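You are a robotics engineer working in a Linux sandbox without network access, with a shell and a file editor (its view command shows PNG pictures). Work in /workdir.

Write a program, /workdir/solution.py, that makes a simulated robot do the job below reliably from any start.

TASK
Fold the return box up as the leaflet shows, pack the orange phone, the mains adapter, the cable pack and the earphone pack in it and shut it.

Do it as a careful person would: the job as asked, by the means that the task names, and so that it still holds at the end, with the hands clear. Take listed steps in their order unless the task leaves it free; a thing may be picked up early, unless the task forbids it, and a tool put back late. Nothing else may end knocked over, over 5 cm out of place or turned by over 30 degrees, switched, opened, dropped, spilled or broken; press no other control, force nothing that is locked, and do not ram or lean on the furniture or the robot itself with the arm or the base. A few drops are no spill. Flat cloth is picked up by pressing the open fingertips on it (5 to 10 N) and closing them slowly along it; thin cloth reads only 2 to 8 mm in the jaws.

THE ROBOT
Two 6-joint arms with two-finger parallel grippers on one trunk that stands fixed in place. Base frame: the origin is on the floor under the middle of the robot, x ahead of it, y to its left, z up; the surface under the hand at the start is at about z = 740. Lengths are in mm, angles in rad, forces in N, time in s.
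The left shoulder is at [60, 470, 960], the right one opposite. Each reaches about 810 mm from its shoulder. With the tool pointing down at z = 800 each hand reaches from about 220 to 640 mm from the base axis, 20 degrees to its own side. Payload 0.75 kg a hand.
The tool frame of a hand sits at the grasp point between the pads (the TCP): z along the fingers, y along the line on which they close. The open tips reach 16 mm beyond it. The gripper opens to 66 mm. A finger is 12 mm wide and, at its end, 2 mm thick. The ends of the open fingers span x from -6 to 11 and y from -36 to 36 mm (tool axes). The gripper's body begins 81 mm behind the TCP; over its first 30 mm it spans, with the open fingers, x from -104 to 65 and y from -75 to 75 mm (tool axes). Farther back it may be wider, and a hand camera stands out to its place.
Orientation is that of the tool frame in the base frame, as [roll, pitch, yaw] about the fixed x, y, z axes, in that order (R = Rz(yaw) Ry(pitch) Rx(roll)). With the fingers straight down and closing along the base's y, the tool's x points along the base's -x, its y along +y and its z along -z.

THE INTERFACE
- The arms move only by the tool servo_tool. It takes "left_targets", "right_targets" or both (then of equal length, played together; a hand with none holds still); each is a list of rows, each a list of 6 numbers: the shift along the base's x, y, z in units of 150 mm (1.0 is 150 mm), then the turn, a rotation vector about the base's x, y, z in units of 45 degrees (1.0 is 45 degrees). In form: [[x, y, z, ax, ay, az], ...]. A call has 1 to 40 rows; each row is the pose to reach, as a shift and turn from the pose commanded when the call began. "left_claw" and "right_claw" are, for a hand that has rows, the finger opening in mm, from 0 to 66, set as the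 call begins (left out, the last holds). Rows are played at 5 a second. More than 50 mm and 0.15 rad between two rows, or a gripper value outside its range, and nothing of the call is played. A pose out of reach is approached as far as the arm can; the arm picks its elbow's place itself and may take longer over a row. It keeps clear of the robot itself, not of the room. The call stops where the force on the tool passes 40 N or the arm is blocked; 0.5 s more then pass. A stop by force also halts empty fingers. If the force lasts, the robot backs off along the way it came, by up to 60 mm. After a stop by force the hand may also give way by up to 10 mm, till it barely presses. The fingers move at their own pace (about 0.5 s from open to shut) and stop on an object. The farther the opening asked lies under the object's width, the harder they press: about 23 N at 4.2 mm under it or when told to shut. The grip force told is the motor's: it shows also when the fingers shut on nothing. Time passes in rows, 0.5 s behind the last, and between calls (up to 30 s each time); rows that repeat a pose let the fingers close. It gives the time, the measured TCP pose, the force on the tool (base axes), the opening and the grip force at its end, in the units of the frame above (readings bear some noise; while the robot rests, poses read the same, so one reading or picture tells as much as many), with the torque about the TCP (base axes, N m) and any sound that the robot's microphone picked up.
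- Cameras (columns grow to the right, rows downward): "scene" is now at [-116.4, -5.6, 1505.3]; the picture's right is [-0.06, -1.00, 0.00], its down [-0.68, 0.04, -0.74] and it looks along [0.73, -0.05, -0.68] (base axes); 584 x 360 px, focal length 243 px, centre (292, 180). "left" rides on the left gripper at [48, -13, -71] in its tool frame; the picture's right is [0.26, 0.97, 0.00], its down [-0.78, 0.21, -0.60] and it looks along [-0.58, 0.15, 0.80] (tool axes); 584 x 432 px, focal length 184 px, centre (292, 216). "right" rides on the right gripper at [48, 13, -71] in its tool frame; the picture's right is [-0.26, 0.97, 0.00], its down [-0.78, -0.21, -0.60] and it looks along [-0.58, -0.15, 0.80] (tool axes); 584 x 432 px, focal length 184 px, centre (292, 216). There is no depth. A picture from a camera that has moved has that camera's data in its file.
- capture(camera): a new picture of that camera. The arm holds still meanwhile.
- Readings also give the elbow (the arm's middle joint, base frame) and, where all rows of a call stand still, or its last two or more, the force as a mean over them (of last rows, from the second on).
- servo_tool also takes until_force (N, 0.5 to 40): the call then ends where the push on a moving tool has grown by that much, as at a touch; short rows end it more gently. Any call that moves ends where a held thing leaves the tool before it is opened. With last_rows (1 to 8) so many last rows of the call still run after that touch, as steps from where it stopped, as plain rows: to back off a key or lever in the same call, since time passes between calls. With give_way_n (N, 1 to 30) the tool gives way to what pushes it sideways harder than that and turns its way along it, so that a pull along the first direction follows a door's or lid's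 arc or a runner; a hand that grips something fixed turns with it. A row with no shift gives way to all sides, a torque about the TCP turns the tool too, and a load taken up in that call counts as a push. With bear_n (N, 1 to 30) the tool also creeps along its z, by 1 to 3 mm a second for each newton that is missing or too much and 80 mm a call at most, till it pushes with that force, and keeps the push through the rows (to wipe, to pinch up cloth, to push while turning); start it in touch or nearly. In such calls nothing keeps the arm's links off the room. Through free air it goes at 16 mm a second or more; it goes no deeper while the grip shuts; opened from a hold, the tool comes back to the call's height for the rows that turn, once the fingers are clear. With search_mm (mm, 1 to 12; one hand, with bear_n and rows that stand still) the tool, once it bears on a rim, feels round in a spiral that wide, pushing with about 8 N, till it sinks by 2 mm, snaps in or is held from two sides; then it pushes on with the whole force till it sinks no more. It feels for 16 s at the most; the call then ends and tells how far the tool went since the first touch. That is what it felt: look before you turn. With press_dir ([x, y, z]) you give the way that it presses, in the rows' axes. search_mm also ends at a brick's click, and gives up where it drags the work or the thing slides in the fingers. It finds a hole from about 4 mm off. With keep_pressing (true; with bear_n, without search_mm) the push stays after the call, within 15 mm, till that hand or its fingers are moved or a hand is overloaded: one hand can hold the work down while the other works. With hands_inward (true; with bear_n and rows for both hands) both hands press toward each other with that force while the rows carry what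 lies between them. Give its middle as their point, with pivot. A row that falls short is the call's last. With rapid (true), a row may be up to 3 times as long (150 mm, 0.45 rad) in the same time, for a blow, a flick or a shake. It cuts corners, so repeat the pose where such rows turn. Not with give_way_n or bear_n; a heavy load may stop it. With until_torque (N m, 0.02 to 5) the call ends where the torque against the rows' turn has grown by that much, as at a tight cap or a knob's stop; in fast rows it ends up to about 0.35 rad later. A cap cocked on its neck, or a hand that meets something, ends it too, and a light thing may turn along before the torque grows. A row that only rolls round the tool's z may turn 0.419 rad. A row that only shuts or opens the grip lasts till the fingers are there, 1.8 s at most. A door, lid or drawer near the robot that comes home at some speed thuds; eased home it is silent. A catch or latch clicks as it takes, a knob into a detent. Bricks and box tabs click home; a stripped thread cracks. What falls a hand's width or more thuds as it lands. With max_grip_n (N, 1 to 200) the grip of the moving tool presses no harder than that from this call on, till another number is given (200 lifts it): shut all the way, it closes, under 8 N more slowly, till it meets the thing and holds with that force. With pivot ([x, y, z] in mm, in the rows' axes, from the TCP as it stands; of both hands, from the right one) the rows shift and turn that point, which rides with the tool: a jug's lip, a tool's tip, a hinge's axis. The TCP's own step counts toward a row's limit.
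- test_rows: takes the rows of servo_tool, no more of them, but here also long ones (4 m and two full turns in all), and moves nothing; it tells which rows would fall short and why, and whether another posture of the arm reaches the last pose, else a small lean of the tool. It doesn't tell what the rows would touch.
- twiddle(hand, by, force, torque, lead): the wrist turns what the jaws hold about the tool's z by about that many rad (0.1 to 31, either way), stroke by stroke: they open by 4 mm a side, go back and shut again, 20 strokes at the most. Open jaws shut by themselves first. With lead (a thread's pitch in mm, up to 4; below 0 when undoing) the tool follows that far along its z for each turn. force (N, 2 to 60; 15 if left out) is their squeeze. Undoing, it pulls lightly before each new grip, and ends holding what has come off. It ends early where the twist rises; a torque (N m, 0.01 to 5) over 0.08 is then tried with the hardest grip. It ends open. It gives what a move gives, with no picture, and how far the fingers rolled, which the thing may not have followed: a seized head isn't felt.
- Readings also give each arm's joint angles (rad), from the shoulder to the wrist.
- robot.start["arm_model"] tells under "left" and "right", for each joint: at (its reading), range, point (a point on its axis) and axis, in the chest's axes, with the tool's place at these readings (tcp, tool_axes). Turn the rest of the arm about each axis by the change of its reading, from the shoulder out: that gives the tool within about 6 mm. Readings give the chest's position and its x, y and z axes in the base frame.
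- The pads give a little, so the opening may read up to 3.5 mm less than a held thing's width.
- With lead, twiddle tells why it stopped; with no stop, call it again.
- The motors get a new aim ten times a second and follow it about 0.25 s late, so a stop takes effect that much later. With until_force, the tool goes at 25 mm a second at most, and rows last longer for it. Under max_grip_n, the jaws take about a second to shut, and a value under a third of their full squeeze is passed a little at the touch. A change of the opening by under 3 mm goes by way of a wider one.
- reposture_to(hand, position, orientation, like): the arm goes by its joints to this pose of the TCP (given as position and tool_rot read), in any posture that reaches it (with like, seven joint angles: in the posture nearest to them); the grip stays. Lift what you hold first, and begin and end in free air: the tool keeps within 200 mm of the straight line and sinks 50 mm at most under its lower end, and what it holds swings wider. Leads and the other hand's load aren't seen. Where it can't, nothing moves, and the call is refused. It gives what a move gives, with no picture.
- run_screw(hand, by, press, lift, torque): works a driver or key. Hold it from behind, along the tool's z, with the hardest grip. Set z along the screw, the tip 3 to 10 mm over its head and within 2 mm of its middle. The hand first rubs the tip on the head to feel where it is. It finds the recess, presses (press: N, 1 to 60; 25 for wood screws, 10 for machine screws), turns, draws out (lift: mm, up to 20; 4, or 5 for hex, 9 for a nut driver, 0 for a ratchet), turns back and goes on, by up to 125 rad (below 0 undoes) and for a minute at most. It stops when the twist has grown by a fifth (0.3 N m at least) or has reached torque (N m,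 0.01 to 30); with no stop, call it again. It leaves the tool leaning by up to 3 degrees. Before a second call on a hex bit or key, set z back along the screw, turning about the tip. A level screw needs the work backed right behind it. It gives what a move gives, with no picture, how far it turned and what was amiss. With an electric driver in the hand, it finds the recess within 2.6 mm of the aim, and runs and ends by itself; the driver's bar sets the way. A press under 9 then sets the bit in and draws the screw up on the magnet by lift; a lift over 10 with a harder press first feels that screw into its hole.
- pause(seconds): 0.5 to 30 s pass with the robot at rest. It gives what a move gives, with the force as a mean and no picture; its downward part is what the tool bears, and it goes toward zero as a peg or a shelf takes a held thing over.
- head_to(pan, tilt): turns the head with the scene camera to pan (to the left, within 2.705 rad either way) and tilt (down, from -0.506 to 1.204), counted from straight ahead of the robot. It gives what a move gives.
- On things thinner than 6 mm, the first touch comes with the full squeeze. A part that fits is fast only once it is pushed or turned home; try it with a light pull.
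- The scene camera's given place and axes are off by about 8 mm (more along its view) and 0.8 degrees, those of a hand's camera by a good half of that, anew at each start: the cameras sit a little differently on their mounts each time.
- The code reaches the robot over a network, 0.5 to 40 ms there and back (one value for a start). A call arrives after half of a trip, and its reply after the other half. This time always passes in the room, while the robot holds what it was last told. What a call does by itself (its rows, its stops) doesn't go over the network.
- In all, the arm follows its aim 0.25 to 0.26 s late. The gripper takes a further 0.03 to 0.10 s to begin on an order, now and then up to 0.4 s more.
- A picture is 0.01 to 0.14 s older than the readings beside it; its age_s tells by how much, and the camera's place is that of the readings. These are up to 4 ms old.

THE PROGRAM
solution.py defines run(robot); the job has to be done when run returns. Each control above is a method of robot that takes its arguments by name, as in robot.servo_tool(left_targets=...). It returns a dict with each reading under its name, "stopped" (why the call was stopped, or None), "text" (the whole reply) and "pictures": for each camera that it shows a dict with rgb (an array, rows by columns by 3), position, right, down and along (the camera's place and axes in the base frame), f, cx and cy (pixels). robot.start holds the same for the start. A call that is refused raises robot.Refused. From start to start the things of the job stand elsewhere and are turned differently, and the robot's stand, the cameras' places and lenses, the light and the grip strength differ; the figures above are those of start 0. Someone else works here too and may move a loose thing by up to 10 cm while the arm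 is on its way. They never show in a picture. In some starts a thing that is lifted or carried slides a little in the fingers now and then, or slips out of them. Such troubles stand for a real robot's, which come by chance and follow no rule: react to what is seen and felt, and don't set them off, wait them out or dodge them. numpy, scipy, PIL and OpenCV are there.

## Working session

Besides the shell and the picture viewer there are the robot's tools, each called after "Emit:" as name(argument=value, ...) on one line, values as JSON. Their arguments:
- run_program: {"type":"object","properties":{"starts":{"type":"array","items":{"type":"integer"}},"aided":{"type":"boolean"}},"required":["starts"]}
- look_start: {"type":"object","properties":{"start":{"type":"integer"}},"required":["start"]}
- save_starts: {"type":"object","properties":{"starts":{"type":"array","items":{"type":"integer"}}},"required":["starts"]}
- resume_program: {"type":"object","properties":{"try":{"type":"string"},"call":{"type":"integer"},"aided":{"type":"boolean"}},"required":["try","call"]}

Start 0 reads:
clock: 0.0
left_position: [320.4, 151.9, 1013.7]
left_tool_rot: [3.131, -0.007, 3.14]
left_contact_force: [-0.4, -0.4, 0.5]
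left_torque: [0.03, -0.04, -0.02]
left_gripper_width: 65.9
left_finger_force: 0.0
left_joint angles: [0.885, 0.19, 0.0, 1.482, 0.0, 1.484, 0.883]
left_elbow: [133.0, 381.1, 1242.8]
right_position: [317.8, -156.4, 1070.6]
right_tool_rot: [-3.134, -0.008, -3.14]
right_contact_force: [-0.1, 0.1, 0.6]
right_torque: [-0.04, 0.03, -0.02]
right_gripper_width: 65.9
right_finger_force: 0.0
right_joint angles: [0.881, 0.169, 0.0, 1.319, 0.003, 1.663, 0.88]
right_elbow: [129.1, -386.3, 1246.1]
chest position: [0.1, 0.2, 960.0]
chest axes: [[1.0, -0.0002, 0.0], [0.0002, 1.0, 0.0], [0.0, 0.0, 1.0]]
head pan, tilt: [-0.061, 0.745]
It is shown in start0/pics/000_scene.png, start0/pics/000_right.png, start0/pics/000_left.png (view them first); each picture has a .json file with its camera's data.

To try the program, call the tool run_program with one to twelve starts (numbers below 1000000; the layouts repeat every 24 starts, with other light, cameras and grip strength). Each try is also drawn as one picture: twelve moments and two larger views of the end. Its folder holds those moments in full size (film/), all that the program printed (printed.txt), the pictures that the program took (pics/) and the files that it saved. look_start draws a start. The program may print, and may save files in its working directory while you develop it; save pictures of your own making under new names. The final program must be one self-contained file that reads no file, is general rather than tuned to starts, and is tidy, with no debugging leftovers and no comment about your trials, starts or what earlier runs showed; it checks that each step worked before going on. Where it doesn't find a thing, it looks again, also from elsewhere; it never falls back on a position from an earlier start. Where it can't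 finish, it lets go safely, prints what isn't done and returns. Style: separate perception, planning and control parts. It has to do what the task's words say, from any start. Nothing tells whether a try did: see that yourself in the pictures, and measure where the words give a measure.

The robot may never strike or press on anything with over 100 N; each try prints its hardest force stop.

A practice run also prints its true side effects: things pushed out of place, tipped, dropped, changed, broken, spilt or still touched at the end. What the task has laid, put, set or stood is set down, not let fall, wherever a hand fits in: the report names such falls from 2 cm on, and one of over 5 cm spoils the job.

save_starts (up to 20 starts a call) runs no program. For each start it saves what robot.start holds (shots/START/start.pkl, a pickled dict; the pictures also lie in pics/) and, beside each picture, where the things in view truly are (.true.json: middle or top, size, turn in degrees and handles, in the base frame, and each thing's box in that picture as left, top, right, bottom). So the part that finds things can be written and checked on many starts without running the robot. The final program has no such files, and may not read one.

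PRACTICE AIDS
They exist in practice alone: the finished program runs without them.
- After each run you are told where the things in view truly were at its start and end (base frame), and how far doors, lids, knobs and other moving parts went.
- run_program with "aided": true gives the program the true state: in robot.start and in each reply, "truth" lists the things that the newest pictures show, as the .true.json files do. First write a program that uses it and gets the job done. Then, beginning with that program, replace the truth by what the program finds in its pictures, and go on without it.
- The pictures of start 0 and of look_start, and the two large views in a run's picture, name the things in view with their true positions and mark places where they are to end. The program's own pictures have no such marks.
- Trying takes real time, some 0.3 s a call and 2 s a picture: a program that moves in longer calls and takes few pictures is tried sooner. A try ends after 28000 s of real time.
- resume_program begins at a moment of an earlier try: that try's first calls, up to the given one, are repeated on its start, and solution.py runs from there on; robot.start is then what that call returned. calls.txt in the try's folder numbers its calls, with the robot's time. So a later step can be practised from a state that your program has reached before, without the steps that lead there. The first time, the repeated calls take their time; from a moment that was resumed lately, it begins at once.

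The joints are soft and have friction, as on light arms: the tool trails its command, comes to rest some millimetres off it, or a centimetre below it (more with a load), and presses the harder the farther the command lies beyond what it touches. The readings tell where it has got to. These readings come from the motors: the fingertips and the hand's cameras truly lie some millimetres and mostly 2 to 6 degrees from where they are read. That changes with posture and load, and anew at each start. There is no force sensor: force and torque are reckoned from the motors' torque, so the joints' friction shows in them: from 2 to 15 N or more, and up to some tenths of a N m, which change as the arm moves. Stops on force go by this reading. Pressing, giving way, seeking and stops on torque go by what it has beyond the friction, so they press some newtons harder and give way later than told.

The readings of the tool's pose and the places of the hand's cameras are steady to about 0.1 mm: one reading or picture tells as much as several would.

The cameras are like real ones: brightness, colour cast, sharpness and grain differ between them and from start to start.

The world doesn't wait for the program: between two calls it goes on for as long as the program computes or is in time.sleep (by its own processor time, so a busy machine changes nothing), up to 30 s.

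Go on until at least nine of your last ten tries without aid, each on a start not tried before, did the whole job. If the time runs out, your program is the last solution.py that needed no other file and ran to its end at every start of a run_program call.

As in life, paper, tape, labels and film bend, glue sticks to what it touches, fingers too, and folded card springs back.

```bash
cd /workdir; ls -laR . | head -60; cat start0/pics/*.json; nproc; free -g; python3 -c "import cv2, numpy, scipy; print(cv2.__version__, numpy.__version__, scipy.__version__)"
```

```text
.:
total 16
drwxr-xr-x  4 agent agent 4096 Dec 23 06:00 .
drwxr-xr-x 22 root  root  4096 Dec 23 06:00 ..
drwxr-xr-x  2 agent agent 4096 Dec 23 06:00 pics
drwxr-xr-x  3 agent agent 4096 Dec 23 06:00 start0

./pics:
total 8
drwxr-xr-x 2 agent agent 4096 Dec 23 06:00 .
drwxr-xr-x 4 agent agent 4096 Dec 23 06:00 ..

./start0:
total 12
drwxr-xr-x 3 agent agent 4096 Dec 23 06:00 .
drwxr-xr-x 4 agent agent 4096 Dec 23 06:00 ..
drwxr-xr-x 2 agent agent 4096 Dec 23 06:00 pics

./start0/pics:
total 992
drwxr-xr-x 2 agent agent   4096 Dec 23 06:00 .
drwxr-xr-x 3 agent agent   4096 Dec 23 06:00 ..
-rw-r--r-- 1 agent agent    195 Jan  1  1970 000_left.json
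-rw-r--r-- 1 agent agent 315660 Jan  1  1970 000_left.png
-rw-r--r-- 1 agent agent    198 Jan  1  1970 000_right.json
-rw-r--r-- 1 agent agent 367311 Jan  1  1970 000_right.png
-rw-r--r-- 1 agent agent    194 Jan  1  1970 000_scene.json
-rw-r--r-- 1 agent agent 303709 Jan  1  1970 000_scene.png
{"position": [272.1, 139.0, 1084.4], "right": [-0.2545, 0.9671, 0.0102], "down": [0.7799, 0.1991, 0.5934], "along": [0.5719, 0.159, -0.8048], "f": 184.4, "cx": 292.0, "cy": 216.0, "age_s": 0.015}{"position": [270.8, -142.9, 1141.2], "right": [0.2547, 0.9669, -0.0096], "down": [0.781, -0.1999, 0.5917], "along": [0.5702, -0.1581, -0.8062], "f": 184.4, "cx": 292.0, "cy": 216.0, "age_s": 0.017}{"position": [-116.4, -5.6, 1505.3], "right": [-0.062, -0.9981, 0.0], "down": [-0.6766, 0.042, -0.7351], "along": [0.7337, -0.0456, -0.678], "f": 242.8, "cx": 292.0, "cy": 180.0, "age_s": 0.041}2
               total        used        free      shared  buff/cache   available
Mem:               3           0           3           0           0           3
Swap:              0           0           0
4.12.0 2.3.5 1.16.1
```

View /workdir/start0/pics/000_scene.png

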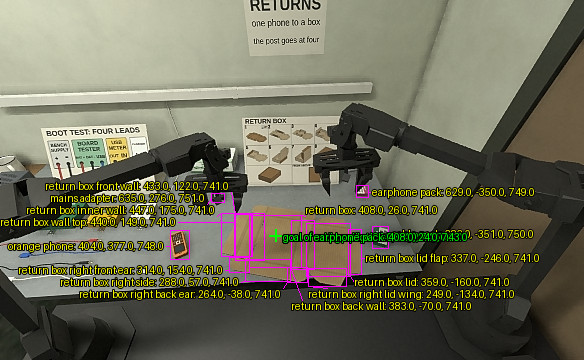

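View /workdir/start0/pics/000_right.png

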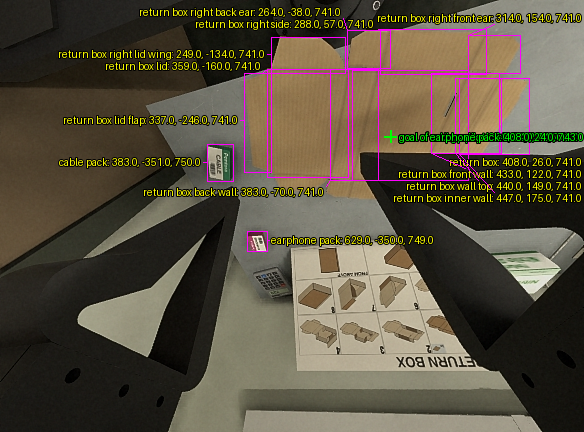

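View /workdir/start0/pics/000_left.png

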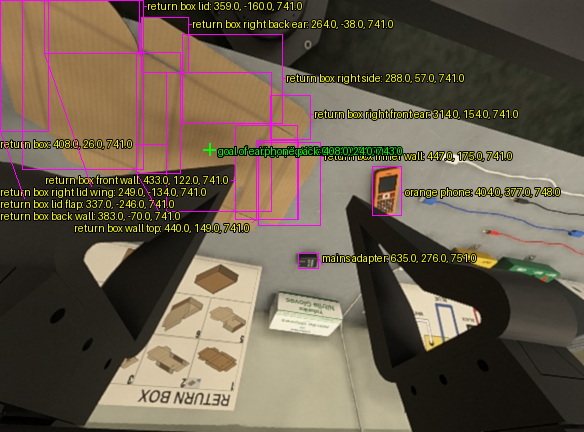

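Emit:
save_starts(starts=[0,1,2,3,4,5,6,7,8,9,10,11])

```text
shots/0: start.pkl, pics/000_scene.true.json, pics/000_right.true.json, pics/000_left.true.json
shots/1: start.pkl, pics/000_scene.true.json, pics/000_right.true.json, pics/000_left.true.json
shots/2: start.pkl, pics/000_scene.true.json, pics/000_right.true.json, pics/000_left.true.json
shots/3: start.pkl, pics/000_scene.true.json, pics/000_right.true.json, pics/000_left.true.json
shots/4: start.pkl, pics/000_scene.true.json, pics/000_right.true.json, pics/000_left.true.json
shots/5: start.pkl, pics/000_scene.true.json, pics/000_right.true.json, pics/000_left.true.json
shots/6: start.pkl, pics/000_scene.true.json, pics/000_right.true.json, pics/000_left.true.json
shots/7: start.pkl, pics/000_scene.true.json, pics/000_right.true.json, pics/000_left.true.json
shots/8: start.pkl, pics/000_scene.true.json, pics/000_right.true.json, pics/000_left.true.json
shots/9: start.pkl, pics/000_scene.true.json, pics/000_right.true.json, pics/000_left.true.json
shots/10: start.pkl, pics/000_scene.true.json, pics/000_right.true.json, pics/000_left.true.json
shots/11: start.pkl, pics/000_scene.true.json, pics/000_right.true.json, pics/000_left.true.json
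```

```bash
cd /workdir; ls -la shots/0 shots/0/pics; cat shots/0/pics/000_scene.true.json; echo; python3 -c "
import pickle
s=pickle.load(open('shots/0/start.pkl','rb'))
for k,v in s.items():
    if k=='pictures':
        for c,p in v.items(): print(c,{a:(b if a!='rgb' else b.shape) for a,b in p.items()})
    else: print(k,':',v)
"
```

```text
shots/0:
total 2112
drwxr-xr-x  3 agent agent    4096 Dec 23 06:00 .
drwxr-xr-x 14 agent agent    4096 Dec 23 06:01 ..
drwxr-xr-x  2 agent agent    4096 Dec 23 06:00 pics
-rw-r--r--  1 agent agent 2149195 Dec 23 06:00 start.pkl

shots/0/pics:
total 976
drwxr-xr-x 2 agent agent   4096 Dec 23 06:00 .
drwxr-xr-x 3 agent agent   4096 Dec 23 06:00 ..
-rw-r--r-- 1 agent agent    195 Jan  1  1970 000_left.json
-rw-r--r-- 1 agent agent 304102 Jan  1  1970 000_left.png
-rw-r--r-- 1 agent agent   3223 Jan  1  1970 000_left.true.json
-rw-r--r-- 1 agent agent    198 Jan  1  1970 000_right.json
-rw-r--r-- 1 agent agent 363540 Jan  1  1970 000_right.png
-rw-r--r-- 1 agent agent   3226 Jan  1  1970 000_right.true.json
-rw-r--r-- 1 agent agent    194 Jan  1  1970 000_scene.json
-rw-r--r-- 1 agent agent 290833 Jan  1  1970 000_scene.png
-rw-r--r-- 1 agent agent   3299 Jan  1  1970 000_scene.true.json
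{"time_s": 0.0, "things": [{"name": "return box", "centre": [408.0, 26.0, 741.0], "size": [198.0, 148.0, 3.0], "yaw": 165.0, "tilt": 0, "foot_top_z": [740.0, 743.0], "box": [249, 215, 301, 267]}, {"name": "orange phone", "centre": [404.0, 377.0, 748.0], "size": [46.0, 108.0, 16.0], "yaw": 114.0, "tilt": 0, "foot_top_z": [740.0, 756.0], "box": [170, 230, 189, 259]}, {"name": "return box inside", "top": [408.0, 24.0, 743.0], "size": [171.0, 111.0], "yaw": 165.0}, {"name": "mains adapter", "centre": [635.0, 276.0, 751.0], "size": [38.0, 50.0, 22.0], "yaw": 11.0, "tilt": 0, "foot_top_z": [740.0, 762.0], "box": [211, 193, 224, 202]}, {"name": "cable pack", "centre": [383.0, -351.0, 750.0], "size": [70.0, 46.0, 20.0], "yaw": -24.0, "tilt": 0, "foot_top_z": [740.0, 760.0], "box": [372, 226, 388, 248]}, {"name": "earphone pack", "centre": [629.0, -350.0, 749.0], "size": [62.0, 44.0, 19.0], "yaw": 174.0, "tilt": 0, "foot_top_z": [740.0, 759.0], "box": [356, 185, 368, 197]}, {"name": "return box right front ear", "centre": [314.0, 154.0, 741.0], "handles": [[324.0, 175.0, 741.0]], "moves": "turns", "axis": [0.97, -0.25, 0.0], "pivot": [306.0, 126.0, 741.0], "now": -0.0, "shut_open": [90.0, 0.0], "box": [229, 257, 249, 272]}, {"name": "return box right side", "centre": [288.0, 57.0, 741.0], "moves": "turns", "axis": [0.25, 0.97, 0.0], "pivot": [312.0, 51.0, 741.0], "now": 0.0, "shut_open": [90.0, 0.0], "box": [245, 259, 290, 281]}, {"name": "return box front wall", "centre": [433.0, 122.0, 741.0], "moves": "turns", "axis": [0.97, -0.25, 0.0], "pivot": [427.0, 98.0, 741.0], "now": -0.0, "shut_open": [90.0, 0.0], "box": [235, 213, 264, 260]}, {"name": "return box wall top", "centre": [440.0, 149.0, 741.0], "moves": "turns", "axis": [0.97, -0.25, 0.0], "pivot": [439.0, 145.0, 741.0],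 "now": -0.0, "shut_open": [90.0, 0.0], "box": [234, 214, 252, 256]}, {"name": "return box inner wall", "centre": [447.0, 175.0, 741.0], "handles": [[451.0, 191.0, 741.0]], "moves": "turns", "axis": [0.97, -0.25, 0.0], "pivot": [441.0, 152.0, 741.0], "now": -0.0, "shut_open": [90.0, 0.0], "box": [221, 213, 251, 256]}, {"name": "return box lid", "centre": [359.0, -160.0, 741.0], "moves": "turns", "axis": [-0.97, 0.25, 0.0], "pivot": [377.0, -93.0, 741.0], "now": -0.0, "shut_open": [90.0, 0.0], "box": [306, 223, 350, 276]}, {"name": "return box right lid wing", "centre": [249.0, -134.0, 741.0], "handles": [[232.0, -142.0, 741.0]], "moves": "turns", "axis": [0.25, 0.97, 0.0], "pivot": [268.0, -136.0, 741.0], "now": 0.0, "shut_open": [90.0, 0.0], "box": [308, 268, 346, 286]}, {"name": "return box lid flap", "centre": [337.0, -246.0, 741.0], "handles": [[333.0, -258.0, 741.0]], "moves": "turns", "axis": [-0.97, 0.25, 0.0], "pivot": [342.0, -227.0, 741.0], "now": 0.0, "shut_open": [90.0, 0.0], "box": [348, 229, 361, 274]}, {"name": "return box right back ear", "centre": [264.0, -38.0, 741.0], "handles": [[263.0, -59.0, 741.0]], "moves": "turns", "axis": [-0.97, 0.25, 0.0], "pivot": [270.0, -11.0, 741.0], "now": 0.0, "shut_open": [90.0, 0.0], "box": [287, 267, 307, 282]}, {"name": "return box back wall", "centre": [383.0, -70.0, 741.0], "moves": "turns", "axis": [-0.97, 0.25, 0.0], "pivot": [389.0, -46.0, 741.0], "now": -0.0, "shut_open": [90.0, 0.0], "box": [291, 220, 314, 269]}]}
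stopped : None
text : clock: 0.0
left_position: [320.4, 151.9, 1013.7]
left_tool_rot: [3.131, -0.007, 3.14]
left_contact_force: [-0.4, -0.4, 0.5]
left_torque: [0.03, -0.04, -0.02]
left_gripper_width: 65.9
left_finger_force: 0.0
left_joint angles: [0.885, 0.19, 0.0, 1.482, 0.0, 1.484, 0.883]
left_elbow: [133.0, 381.1, 1242.8]
right_position: [317.8, -156.4, 1070.6]
right_tool_rot: [-3.134, -0.008, -3.14]
right_contact_force: [-0.1, 0.1, 0.6]
right_torque: [-0.04, 0.03, -0.02]
right_gripper_width: 65.9
right_finger_force: 0.0
right_joint angles: [0.881, 0.169, 0.0, 1.319, 0.003, 1.663, 0.88]
right_elbow: [129.1, -386.3, 1246.1]
chest position: [0.1, 0.2, 960.0]
chest axes: [[1.0, -0.0002, 0.0], [0.0002, 1.0, 0.0], [0.0, 0.0, 1.0]]
head pan, tilt: [-0.061, 0.745]
clock : 0.0
left_position : [320.4, 151.9, 1013.7]
left_tool_rot : [3.131, -0.007, 3.14]
left_contact_force : [-0.4, -0.4, 0.5]
left_torque : [0.03, -0.04, -0.02]
left_gripper_width : 65.9
left_finger_force : 0.0
left_joint angles : [0.885, 0.19, 0.0, 1.482, 0.0, 1.484, 0.883]
left_elbow : [133.0, 381.1, 1242.8]
right_position : [317.8, -156.4, 1070.6]
right_tool_rot : [-3.134, -0.008, -3.14]
right_contact_force : [-0.1, 0.1, 0.6]
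right_torque : [-0.04, 0.03, -0.02]
right_gripper_width : 65.9
right_finger_force : 0.0
right_joint angles : [0.881, 0.169, 0.0, 1.319, 0.003, 1.663, 0.88]
right_elbow : [129.1, -386.3, 1246.1]
chest position : [0.1, 0.2, 960.0]
chest axes : [[1.0, -0.0002, 0.0], [0.0002, 1.0, 0.0], [0.0, 0.0, 1.0]]
head pan, tilt : [-0.061, 0.745]
scene {'position': array([-116.4,   -5.6, 1505.3]), 'right': array([-0.062 , -0.9981,  0.    ]), 'down': array([-0.6766,  0.042 , -0.7351]), 'along': array([ 0.7337, -0.0456, -0.678 ]), 'f': 242.8, 'cx': 292.0, 'cy': 180.0, 'age_s': 0.041, 'rgb': (360, 584, 3)}
right {'position': array([ 270.8, -142.9, 1141.2]), 'right': array([ 0.2547,  0.9669, -0.0096]), 'down': array([ 0.781 , -0.1999,  0.5917]), 'along': array([ 0.5702, -0.1581, -0.8062]), 'f': 184.4, 'cx': 292.0, 'cy': 216.0, 'age_s': 0.017, 'rgb': (432, 584, 3)}
left {'position': array([ 272.1,  139. , 1084.4]), 'right': array([-0.2545,  0.9671,  0.0102]), 'down': array([0.7799, 0.1991, 0.5934]), 'along': array([ 0.5719,  0.159 , -0.8048]), 'f': 184.4, 'cx': 292.0, 'cy': 216.0, 'age_s': 0.015, 'rgb': (432, 584, 3)}
arm_model : {'left': {'at': [0.88541, 0.18972, 0.0, 1.48091, -0.00052, 1.48283, 0.88401], 'range': [[-3.05433, 3.05433], [-1.81514, 1.22173], [0.0, 0.0], [0.03491, 3.10669], [-3.05433, 3.05433], [-1.8326, 2.19911], [-3.05433, 3.05433]], 'point': [[60.0, 470.0, -48.0], [60.0, 470.0, 0.0], [60.0, 470.0, 0.0], [132.8, 380.9, 283.4], [258.8, 226.9, 263.4], [321.8, 149.8, 253.5], [321.0, 150.8, 148.7]], 'axis': [[0.0, 0.0, -1.0], [0.7742, 0.633, 0.0], [0.0, 0.0, 0.0], [0.7742, 0.633, 0.0], [-0.6298, 0.7703, 0.0997], [0.7742, 0.6329, 0.0006], [0.0071, -0.0096, 0.9999]], 'slides': [False, False, False, False, False, False, False], 'tcp': [320.4, 151.8, 53.7], 'tool_axes': [[-1.0, 0.0007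, 0.0064], [0.0007, 1.0, 0.0096], [-0.0064, 0.0096, -0.9999]]}, 'right': {'at': [0.88191, 0.1693, 0.0, 1.31947, 0.00279, 1.664, 0.8793], 'range': [[-3.05433, 3.05433], [-1.81514, 1.22173], [0.0, 0.0], [0.03491, 3.10669], [-3.05433, 3.05433], [-1.8326, 2.19911], [-3.05433, 3.05433]], 'point': [[60.0, -470.0, -48.1], [60.0, -470.0, 0.0], [60.0, -470.0, 0.0], [129.4, -385.7, 285.7], [256.2, -231.8, 302.1], [319.5, -154.9, 310.3], [318.5, -155.6, 205.5]], 'axis': [[0.0, 0.0, 1.0], [-0.772, 0.6357, 0.0], [0.0, 0.0, 0.0], [-0.772, 0.6357, 0.0], [0.6335, 0.7694, 0.0819], [-0.7721, 0.6355, 0.0028], [-0.0093, -0.0068, -0.9999]], 'slides': [False, False, False, False, False, False, False], 'tcp': [317.7, -156.2, 110.5], 'tool_axes': [[-1.0, -0.0021, 0.0085], [-0.0021, 1.0, -0.0068], [-0.0085, -0.0068, -0.9999]]}}
```

Emit:
save_starts(starts=[12,13,14,15,16,17,18,19,20,21,22,23])

```text
shots/12: start.pkl, pics/000_scene.true.json, pics/000_right.true.json, pics/000_left.true.json
shots/13: start.pkl, pics/000_scene.true.json, pics/000_right.true.json, pics/000_left.true.json
shots/14: start.pkl, pics/000_scene.true.json, pics/000_right.true.json, pics/000_left.true.json
shots/15: start.pkl, pics/000_scene.true.json, pics/000_right.true.json, pics/000_left.true.json
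shots/16: start.pkl, pics/000_scene.true.json, pics/000_right.true.json, pics/000_left.true.json
shots/17: start.pkl, pics/000_scene.true.json, pics/000_right.true.json, pics/000_left.true.json
shots/18: start.pkl, pics/000_scene.true.json, pics/000_right.true.json, pics/000_left.true.json
shots/19: start.pkl, pics/000_scene.true.json, pics/000_right.true.json, pics/000_left.true.json
shots/20: start.pkl, pics/000_scene.true.json, pics/000_right.true.json, pics/000_left.true.json
shots/21: start.pkl, pics/000_scene.true.json, pics/000_right.true.json, pics/000_left.true.json
shots/22: start.pkl, pics/000_scene.true.json, pics/000_right.true.json, pics/000_left.true.json
shots/23: start.pkl, pics/000_scene.true.json, pics/000_right.true.json, pics/000_left.true.json
```

```bash
cd /workdir; mkdir -p v; python3 -c "
import json
for s in range(24):
    T={}
    for c in ['scene','left','right']:
        for t in json.load(open(f'shots/{s}/pics/000_{c}.true.json'))['things']: T[t['name']]=t
    print(s, ' | '.join(f\"{n[:6]} {T[n]['centre']} {T[n]['size']} {T[n]['yaw']}\" for n in ['return box','orange phone','mains adapter','cable pack','earphone pack'] if n in T).replace('.0',''), T['return box inside']['size'], len(T))
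"
python3 -c "
import cv2
for c in ['scene','right','left']:
    im=cv2.imread(f'shots/0/pics/000_{c}.png'); cv2.imwrite(f'v/{c}.png',cv2.resize(im,None,fx=3,fy=3,interpolation=cv2.INTER_CUBIC))
"
```

```text
0 return [408, 26, 741] [198, 148, 3] 165 | orange [404, 377, 748] [46, 108, 16] 114 | mains  [635, 276, 751] [38, 50, 22] 11 | cable  [383, -351, 750] [70, 46, 20] -24 | earpho [629, -350, 749] [62, 44, 19] 174 [171.0, 111.0] 16
1 return [438, -87, 741] [198, 148, 3] -173 | orange [667, 241, 748] [46, 108, 16] -141 | mains  [539, 178, 751] [38, 50, 22] -147 | cable  [467, -457, 750] [70, 46, 20] 149 | earpho [649, -421, 749] [62, 44, 19] -70 [171.0, 111.0] 16
2 return [424, -20, 741] [198, 148, 3] 157 | orange [545, 337, 748] [46, 108, 16] 39 | mains  [375, 270, 751] [38, 50, 22] 134 | cable  [552, -274, 750] [70, 46, 20] -57 | earpho [559, -388, 749] [62, 44, 19] 101 [171.0, 111.0] 16
3 return [344, -84, 741] [198, 148, 3] -160 | orange [356, 212, 748] [46, 108, 16] -154 | mains  [561, 155, 751] [38, 50, 22] -75 | cable  [587, -398, 750] [70, 46, 20] 88 | earpho [478, -458, 749] [62, 44, 19] -9 [171.0, 111.0] 16
4 return [424, -19, 741] [198, 148, 3] 152 | orange [578, 271, 748] [46, 108, 16] -153 | mains  [377, 377, 751] [38, 50, 22] 133 | cable  [654, -306, 750] [70, 46, 20] -124 | earpho [296, -370, 749] [62, 44, 19] 92 [171.0, 111.0] 16
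5 return [401, -59, 741] [198, 148, 3] 153 | orange [586, 188, 748] [46, 108, 16] 176 | mains  [451, 285, 751] [38, 50, 22] -139 | cable  [618, -329, 750] [70, 46, 20] 174 | earpho [430, -397, 749] [62, 44, 19] 14 [171.0, 111.0] 16
6 return [398, -26, 741] [198, 148, 3] 178 | orange [581, 311, 748] [46, 108, 16] 4 | mains  [299, 193, 751] [38, 50, 22] 176 | cable  [422, -422, 750] [70, 46, 20] 96 | earpho [636, -383, 749] [62, 44, 19] -23 [171.0, 111.0] 16
7 return [410, -88, 741] [198, 148, 3] -159 | orange [437, 151, 748] [46, 108, 16] 80 | mains  [333, 254, 751] [38, 50, 22] -54 | cable  [516, -447, 750] [70, 46, 20] 45 | earpho [283, -414, 749] [62, 44, 19] 114 [171.0, 111.0] 16
8 return [417, -26, 741] [198, 148, 3] 156 | orange [483, 309, 748] [46, 108, 16] 153 | mains  [345, 265, 751] [38, 50, 22] -108 | cable  [506, -360, 750] [70, 46, 20] -95 | earpho [560, -199, 749] [62, 44, 19] 89 [171.0, 111.0] 16
9 return [463, -105, 741] [198, 148, 3] 2 | orange [497, 301, 748] [46, 108, 16] 38 | mains  [315, 342, 751] [38, 50, 22] 132 | cable  [650, -376, 750] [70, 46, 20] 33 | earpho [321, -376, 749] [62, 44, 19] -45 [171.0, 111.0] 16
10 return [422, -56, 741] [198, 148, 3] 148 | orange [400, 316, 748] [46, 108, 16] -131 | mains  [358, 210, 751] [38, 50, 22] 126 | cable  [611, -361, 750] [70, 46, 20] 70 | earpho [437, -398, 749] [62, 44, 19] 167 [171.0, 111.0] 16
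11 return [390, 17, 741] [198, 148, 3] 173 | orange [579, 305, 748] [46, 108, 16] -56 | mains  [341, 317, 751] [38, 50, 22] 19 | cable  [651, -335, 750] [70, 46, 20] -58 | earpho [342, -376, 749] [62, 44, 19] 55 [171.0, 111.0] 16
12 return [412, 15, 741] [198, 148, 3] 176 | orange [540, 376, 748] [46, 108, 16] 36 | mains  [314, 347, 751] [38, 50, 22] -36 | cable  [347, -368, 750] [70, 46, 20] 95 | earpho [602, -343, 749] [62, 44, 19] -130 [171.0, 111.0] 16
13 return [395, 4, 741] [198, 148, 3] 150 | orange [442, 344, 748] [46, 108, 16] -173 | mains  [312, 338, 751] [38, 50, 22] -124 | cable  [646, -347, 750] [70, 46, 20] -104 | earpho [334, -354, 749] [62, 44, 19] -83 [171.0, 111.0] 16
14 return [466, 14, 741] [198, 148, 3] 176 | orange [505, 328, 748] [46, 108, 16] -56 | mains  [366, 284, 751] [38, 50, 22] -82 | cable  [621, -261, 750] [70, 46, 20] -107 | earpho [500, -359, 749] [62, 44, 19] 30 [171.0, 111.0] 16
15 return [398, -25, 741] [198, 148, 3] 9 | orange [464, 307, 748] [46, 108, 16] -92 | mains  [344, 356, 751] [38, 50, 22] 96 | cable  [437, -404, 750] [70, 46, 20] -6 | earpho [316, -311, 749] [62, 44, 19] 17 [171.0, 111.0] 16
16 return [431, -62, 741] [198, 148, 3] -168 | orange [480, 218, 748] [46, 108, 16] 98 | mains  [717, 221, 751] [38, 50, 22] 128 | cable  [409, -435, 750] [70, 46, 20] -44 | earpho [313, -386, 749] [62, 44, 19] 146 [171.0, 111.0] 16
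17 return [438, -52, 741] [198, 148, 3] -179 | orange [459, 386, 748] [46, 108, 16] 0 | mains  [450, 195, 751] [38, 50, 22] 27 | cable  [666, -358, 750] [70, 46, 20] -104 | earpho [326, -403, 749] [62, 44, 19] -54 [171.0, 111.0] 16
18 return [423, 3, 741] [198, 148, 3] 168 | orange [430, 389, 748] [46, 108, 16] 111 | mains  [307, 276, 751] [38, 50, 22] -128 | cable  [585, -371, 750] [70, 46, 20] 100 | earpho [308, -388, 749] [62, 44, 19] -4 [171.0, 111.0] 16
19 return [325, 61, 741] [198, 148, 3] 173 | orange [591, 261, 748] [46, 108, 16] -160 | mains  [424, 353, 751] [38, 50, 22] -64 | cable  [494, -326, 750] [70, 46, 20] -177 | earpho [362, -357, 749] [62, 44, 19] -104 [171.0, 111.0] 16
20 return [442, 39, 741] [198, 148, 3] 161 | orange [564, 306, 748] [46, 108, 16] 86 | mains  [460, 331, 751] [38, 50, 22] -27 | cable  [509, -316, 750] [70, 46, 20] -73 | earpho [332, -357, 749] [62, 44, 19] -121 [171.0, 111.0] 16
21 return [417, 4, 741] [198, 148, 3] 179 | orange [276, 238, 748] [46, 108, 16] 0 | mains  [376, 264, 751] [38, 50, 22] 45 | cable  [525, -358, 750] [70, 46, 20] -6 | earpho [333, -378, 749] [62, 44, 19] 145 [171.0, 111.0] 16
22 return [428, -48, 741] [198, 148, 3] -150 | orange [551, 345, 748] [46, 108, 16] -51 | mains  [338, 221, 751] [38, 50, 22] 114 | cable  [332, -282, 750] [70, 46, 20] -179 | earpho [309, -377, 749] [62, 44, 19] -141 [171.0, 111.0] 16
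23 return [398, 44, 741] [198, 148, 3] -154 | orange [528, 344, 748] [46, 108, 16] 114 | mains  [370, 308, 751] [38, 50, 22] 7 | cable  [354, -345, 750] [70, 46, 20] 136 | earpho [519, -359, 749] [62, 44, 19] 80 [171.0, 111.0] 16
```

View /workdir/v/scene.png

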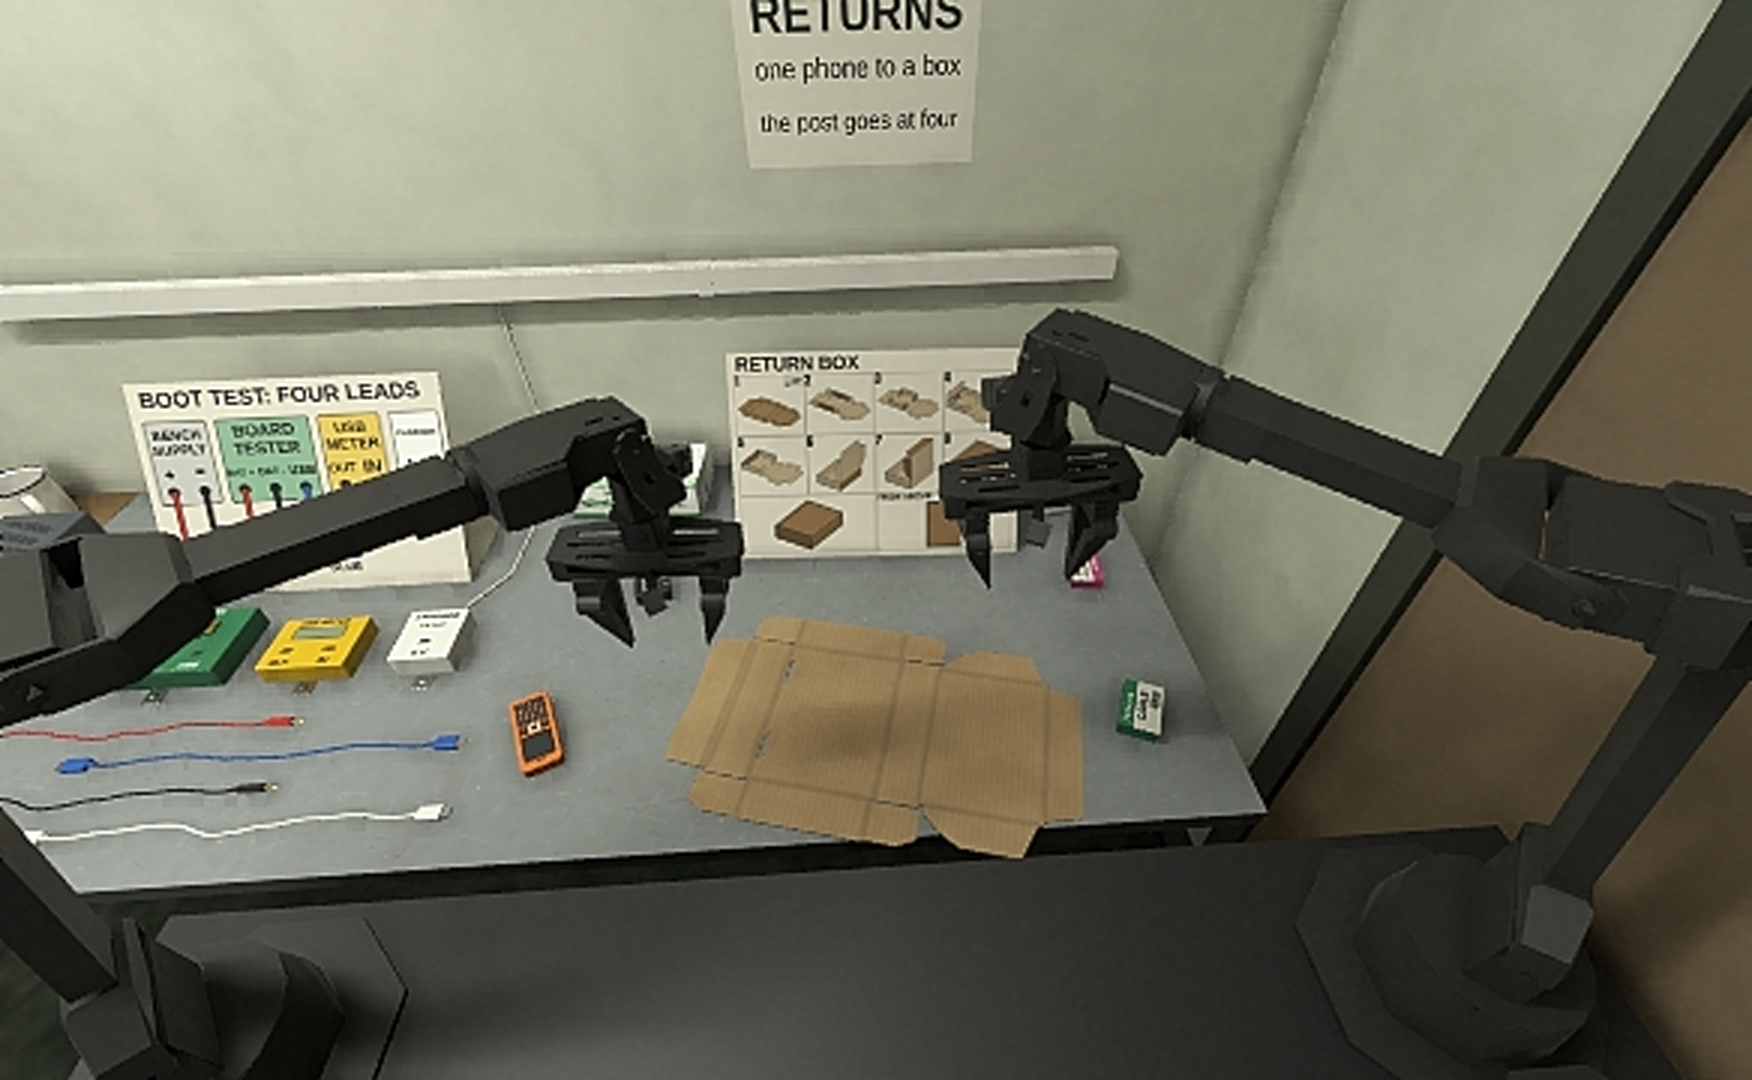

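View /workdir/v/right.png

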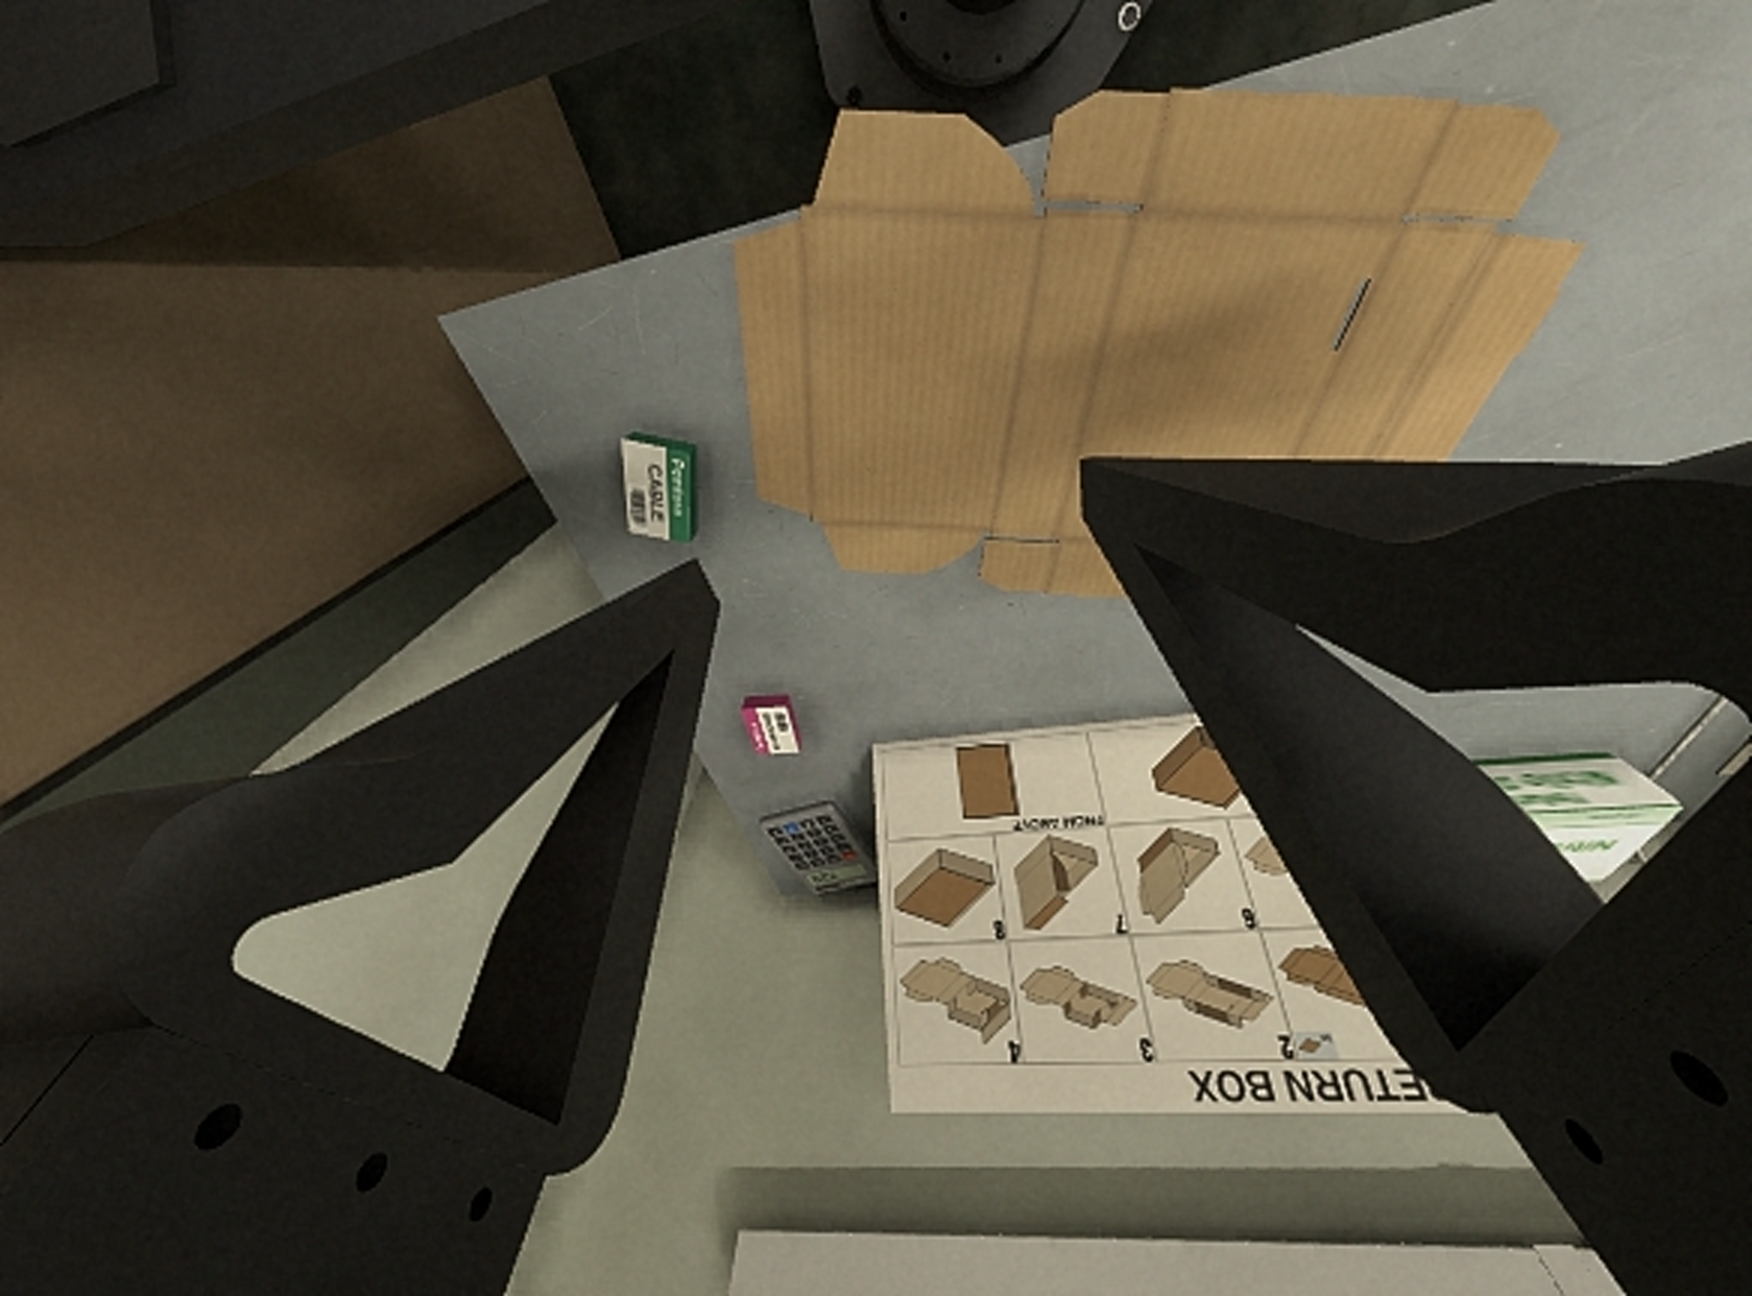

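```bash
cd /workdir; python3 -c "
import cv2, numpy as np
for k in range(2):
    ims=[]
    for s in range(12*k,12*k+12):
        im=cv2.imread(f'shots/{s}/pics/000_scene.png')[90:330,80:480].copy()
        im=cv2.resize(im,None,fx=1.5,fy=1.5,interpolation=cv2.INTER_CUBIC)
        cv2.putText(im,str(s),(5,25),0,0.8,(0,255,255),2); ims.append(im)
    cv2.imwrite(f'v/all{k}.png',np.vstack([np.hstack(ims[i:i+3]) for i in range(0,12,3)]))
"
python3 -c "
import json
for s in [0,9,15,19]:
    T={}
    for c in ['scene','left','right']:
        for t in json.load(open(f'shots/{s}/pics/000_{c}.true.json'))['things']: T[t['name']]=t
    for n in T:
        if 'box' in n: print(s,{k:v for k,v in T[n].items() if k not in('box','moves','shut_open')})
" | sed 's/\.0\b//g'
```

```text
0 {'name': 'return box', 'centre': [408, 26, 741], 'size': [198, 148, 3], 'yaw': 165, 'tilt': 0, 'foot_top_z': [740, 743]}
0 {'name': 'return box inside', 'top': [408, 24, 743], 'size': [171, 111], 'yaw': 165}
0 {'name': 'return box right front ear', 'centre': [314, 154, 741], 'handles': [[324, 175, 741]], 'axis': [0.97, -0.25, 0], 'pivot': [306, 126, 741], 'now': -0}
0 {'name': 'return box right side', 'centre': [288, 57, 741], 'axis': [0.25, 0.97, 0], 'pivot': [312, 51, 741], 'now': 0}
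0 {'name': 'return box front wall', 'centre': [433, 122, 741], 'axis': [0.97, -0.25, 0], 'pivot': [427, 98, 741], 'now': -0}
0 {'name': 'return box wall top', 'centre': [440, 149, 741], 'axis': [0.97, -0.25, 0], 'pivot': [439, 145, 741], 'now': -0}
0 {'name': 'return box inner wall', 'centre': [447, 175, 741], 'handles': [[451, 191, 741]], 'axis': [0.97, -0.25, 0], 'pivot': [441, 152, 741], 'now': -0}
0 {'name': 'return box lid', 'centre': [359, -160, 741], 'axis': [-0.97, 0.25, 0], 'pivot': [377, -93, 741], 'now': -0}
0 {'name': 'return box right lid wing', 'centre': [249, -134, 741], 'handles': [[232, -142, 741]], 'axis': [0.25, 0.97, 0], 'pivot': [268, -136, 741], 'now': 0}
0 {'name': 'return box lid flap', 'centre': [337, -246, 741], 'handles': [[333, -258, 741]], 'axis': [-0.97, 0.25, 0], 'pivot': [342, -227, 741], 'now': 0}
0 {'name': 'return box right back ear', 'centre': [264, -38, 741], 'handles': [[263, -59, 741]], 'axis': [-0.97, 0.25, 0], 'pivot': [270, -11, 741], 'now': 0}
0 {'name': 'return box back wall', 'centre': [383, -70, 741], 'axis': [-0.97, 0.25, 0], 'pivot': [389, -46, 741], 'now': -0}
9 {'name': 'return box', 'centre': [463, -105, 741], 'size': [198, 148, 3], 'yaw': 2, 'tilt': 0, 'foot_top_z': [740, 743]}
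9 {'name': 'return box inside', 'top': [463, -103, 743], 'size': [171, 111], 'yaw': 2}
9 {'name': 'return box left lid wing', 'centre': [343, 87, 741], 'handles': [[328, 98, 741]], 'axis': [-0.04, 1, 0], 'pivot': [362, 84, 741], 'now': 0}
9 {'name': 'return box left back ear', 'centre': [336, -11, 741], 'handles': [[345, 11, 741]], 'axis': [1, 0.04, 0], 'pivot': [336, -38, 741], 'now': 0}
9 {'name': 'return box lid', 'centre': [456, 88, 741], 'axis': [1, 0.04, 0], 'pivot': [459, 18, 741], 'now': 0}
9 {'name': 'return box lid flap', 'centre': [453, 177, 741], 'handles': [[453, 189, 741]], 'axis': [1, 0.04, 0], 'pivot': [454, 156, 741], 'now': 0}
9 {'name': 'return box back wall', 'centre': [460, -6, 741], 'axis': [1, 0.04, 0], 'pivot': [461, -30, 741], 'now': -0}
9 {'name': 'return box left side', 'centre': [340, -109, 741], 'axis': [-0.04, 1, 0], 'pivot': [364, -108, 741], 'now': 0}
9 {'name': 'return box left front ear', 'centre': [343, -209, 741], 'handles': [[354, -231, 741]], 'axis': [-1, -0.04, 0], 'pivot': [341, -180, 741], 'now': -0}
9 {'name': 'return box right lid wing', 'centre': [569, 95, 741], 'handles': [[583, 107, 741]], 'axis': [0.04, -1, 0], 'pivot': [551, 91, 741], 'now': 0}
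9 {'name': 'return box wall top', 'centre': [468, -231, 741], 'axis': [-1, -0.04, 0], 'pivot': [467, -228, 741], 'now': -0}
9 {'name': 'return box front wall', 'centre': [467, -203, 741], 'axis': [-1, -0.04, 0], 'pivot': [466, -179, 741], 'now': -0}
15 {'name': 'return box', 'centre': [398, -25, 741], 'size': [198, 148, 3], 'yaw': 9, 'tilt': 0, 'foot_top_z': [740, 743]}
15 {'name': 'return box inside', 'top': [397, -23, 743], 'size': [171, 111], 'yaw': 9}
15 {'name': 'return box lid', 'centre': [368, 165, 741], 'axis': [0.99, 0.15, 0], 'pivot': [379, 97, 741], 'now': 0}
15 {'name': 'return box left front ear', 'centre': [291, -143, 741], 'handles': [[304, -164, 741]], 'axis': [-0.99, -0.15, 0], 'pivot': [286, -114, 741], 'now': -0}
15 {'name': 'return box lid flap', 'centre': [355, 253, 741], 'handles': [[353, 265, 741]], 'axis': [0.99, 0.15, 0], 'pivot': [358, 233, 741], 'now': 0}
15 {'name': 'return box front wall', 'centre': [413, -123, 741], 'axis': [-0.99, -0.15, 0], 'pivot': [409, -98, 741], 'now': -0}
15 {'name': 'return box wall top', 'centre': [417, -150, 741], 'axis': [-0.99, -0.15, 0], 'pivot': [417, -147, 741], 'now': -0}
15 {'name': 'return box right lid wing', 'centre': [480, 185, 741], 'handles': [[492, 199, 741]], 'axis': [0.15, -0.99, 0], 'pivot': [462, 179, 741], 'now': 0}
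15 {'name': 'return box back wall', 'centre': [383, 72, 741], 'axis': [0.99, 0.15, 0], 'pivot': [386, 48, 741], 'now': -0}
15 {'name': 'return box left side', 'centre': [276, -44, 741], 'axis': [-0.15, 0.99, 0], 'pivot': [300, -40, 741], 'now': 0}
15 {'name': 'return box inner wall', 'centre': [421, -177, 741], 'handles': [[424, -193, 741]], 'axis': [-0.99, -0.15, 0], 'pivot': [418, -154, 741], 'now': 0}
15 {'name': 'return box left lid wing', 'centre': [256, 151, 741], 'handles': [[240, 160, 741]], 'axis': [-0.15, 0.99, 0], 'pivot': [275, 150, 741], 'now': 0}
19 {'name': 'return box', 'centre': [325, 61, 741], 'size': [198, 148, 3], 'yaw': 173, 'tilt': 0, 'foot_top_z': [740, 743]}
19 {'name': 'return box inside', 'top': [325, 59, 743], 'size': [171, 111], 'yaw': 173}
19 {'name': 'return box left lid wing', 'centre': [413, -147, 741], 'handles': [[426, -160, 741]], 'axis': [-0.13, -0.99, 0], 'pivot': [395, -142, 741], 'now': 0}
19 {'name': 'return box lid', 'centre': [301, -130, 741], 'axis': [-0.99, 0.13, 0], 'pivot': [310, -61, 741], 'now': 0}
19 {'name': 'return box wall top', 'centre': [341, 187, 741], 'axis': [0.99, -0.13, 0], 'pivot': [341, 183, 741], 'now': -0}
19 {'name': 'return box inner wall', 'centre': [345, 214, 741], 'handles': [[347, 230, 741]], 'axis': [0.99, -0.13, 0], 'pivot': [342, 190, 741], 'now': -0}
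19 {'name': 'return box front wall', 'centre': [338, 159, 741], 'axis': [0.99, -0.13, 0], 'pivot': [335, 134, 741], 'now': -0}
19 {'name': 'return box lid flap', 'centre': [290, -218, 741], 'handles': [[288, -231, 741]], 'axis': [-0.99, 0.13, 0], 'pivot': [293, -198, 741], 'now': 0}
19 {'name': 'return box left back ear', 'centre': [436, -52, 741], 'handles': [[423, -72, 741]], 'axis': [-0.99, 0.13, 0], 'pivot': [440, -25, 741], 'now': 0}
19 {'name': 'return box left front ear', 'centre': [460, 145, 741], 'handles': [[453, 168, 741]], 'axis': [0.99, -0.13, 0], 'pivot': [457, 116, 741], 'now': -0}
19 {'name': 'return box back wall', 'centre': [313, -37, 741], 'axis': [-0.99, 0.13, 0], 'pivot': [316, -13, 741], 'now': -0}
19 {'name': 'return box right front ear', 'centre': [215, 176, 741], 'handles': [[222, 198, 741]], 'axis': [0.99, -0.13, 0], 'pivot': [211, 147, 741], 'now': -0}
```

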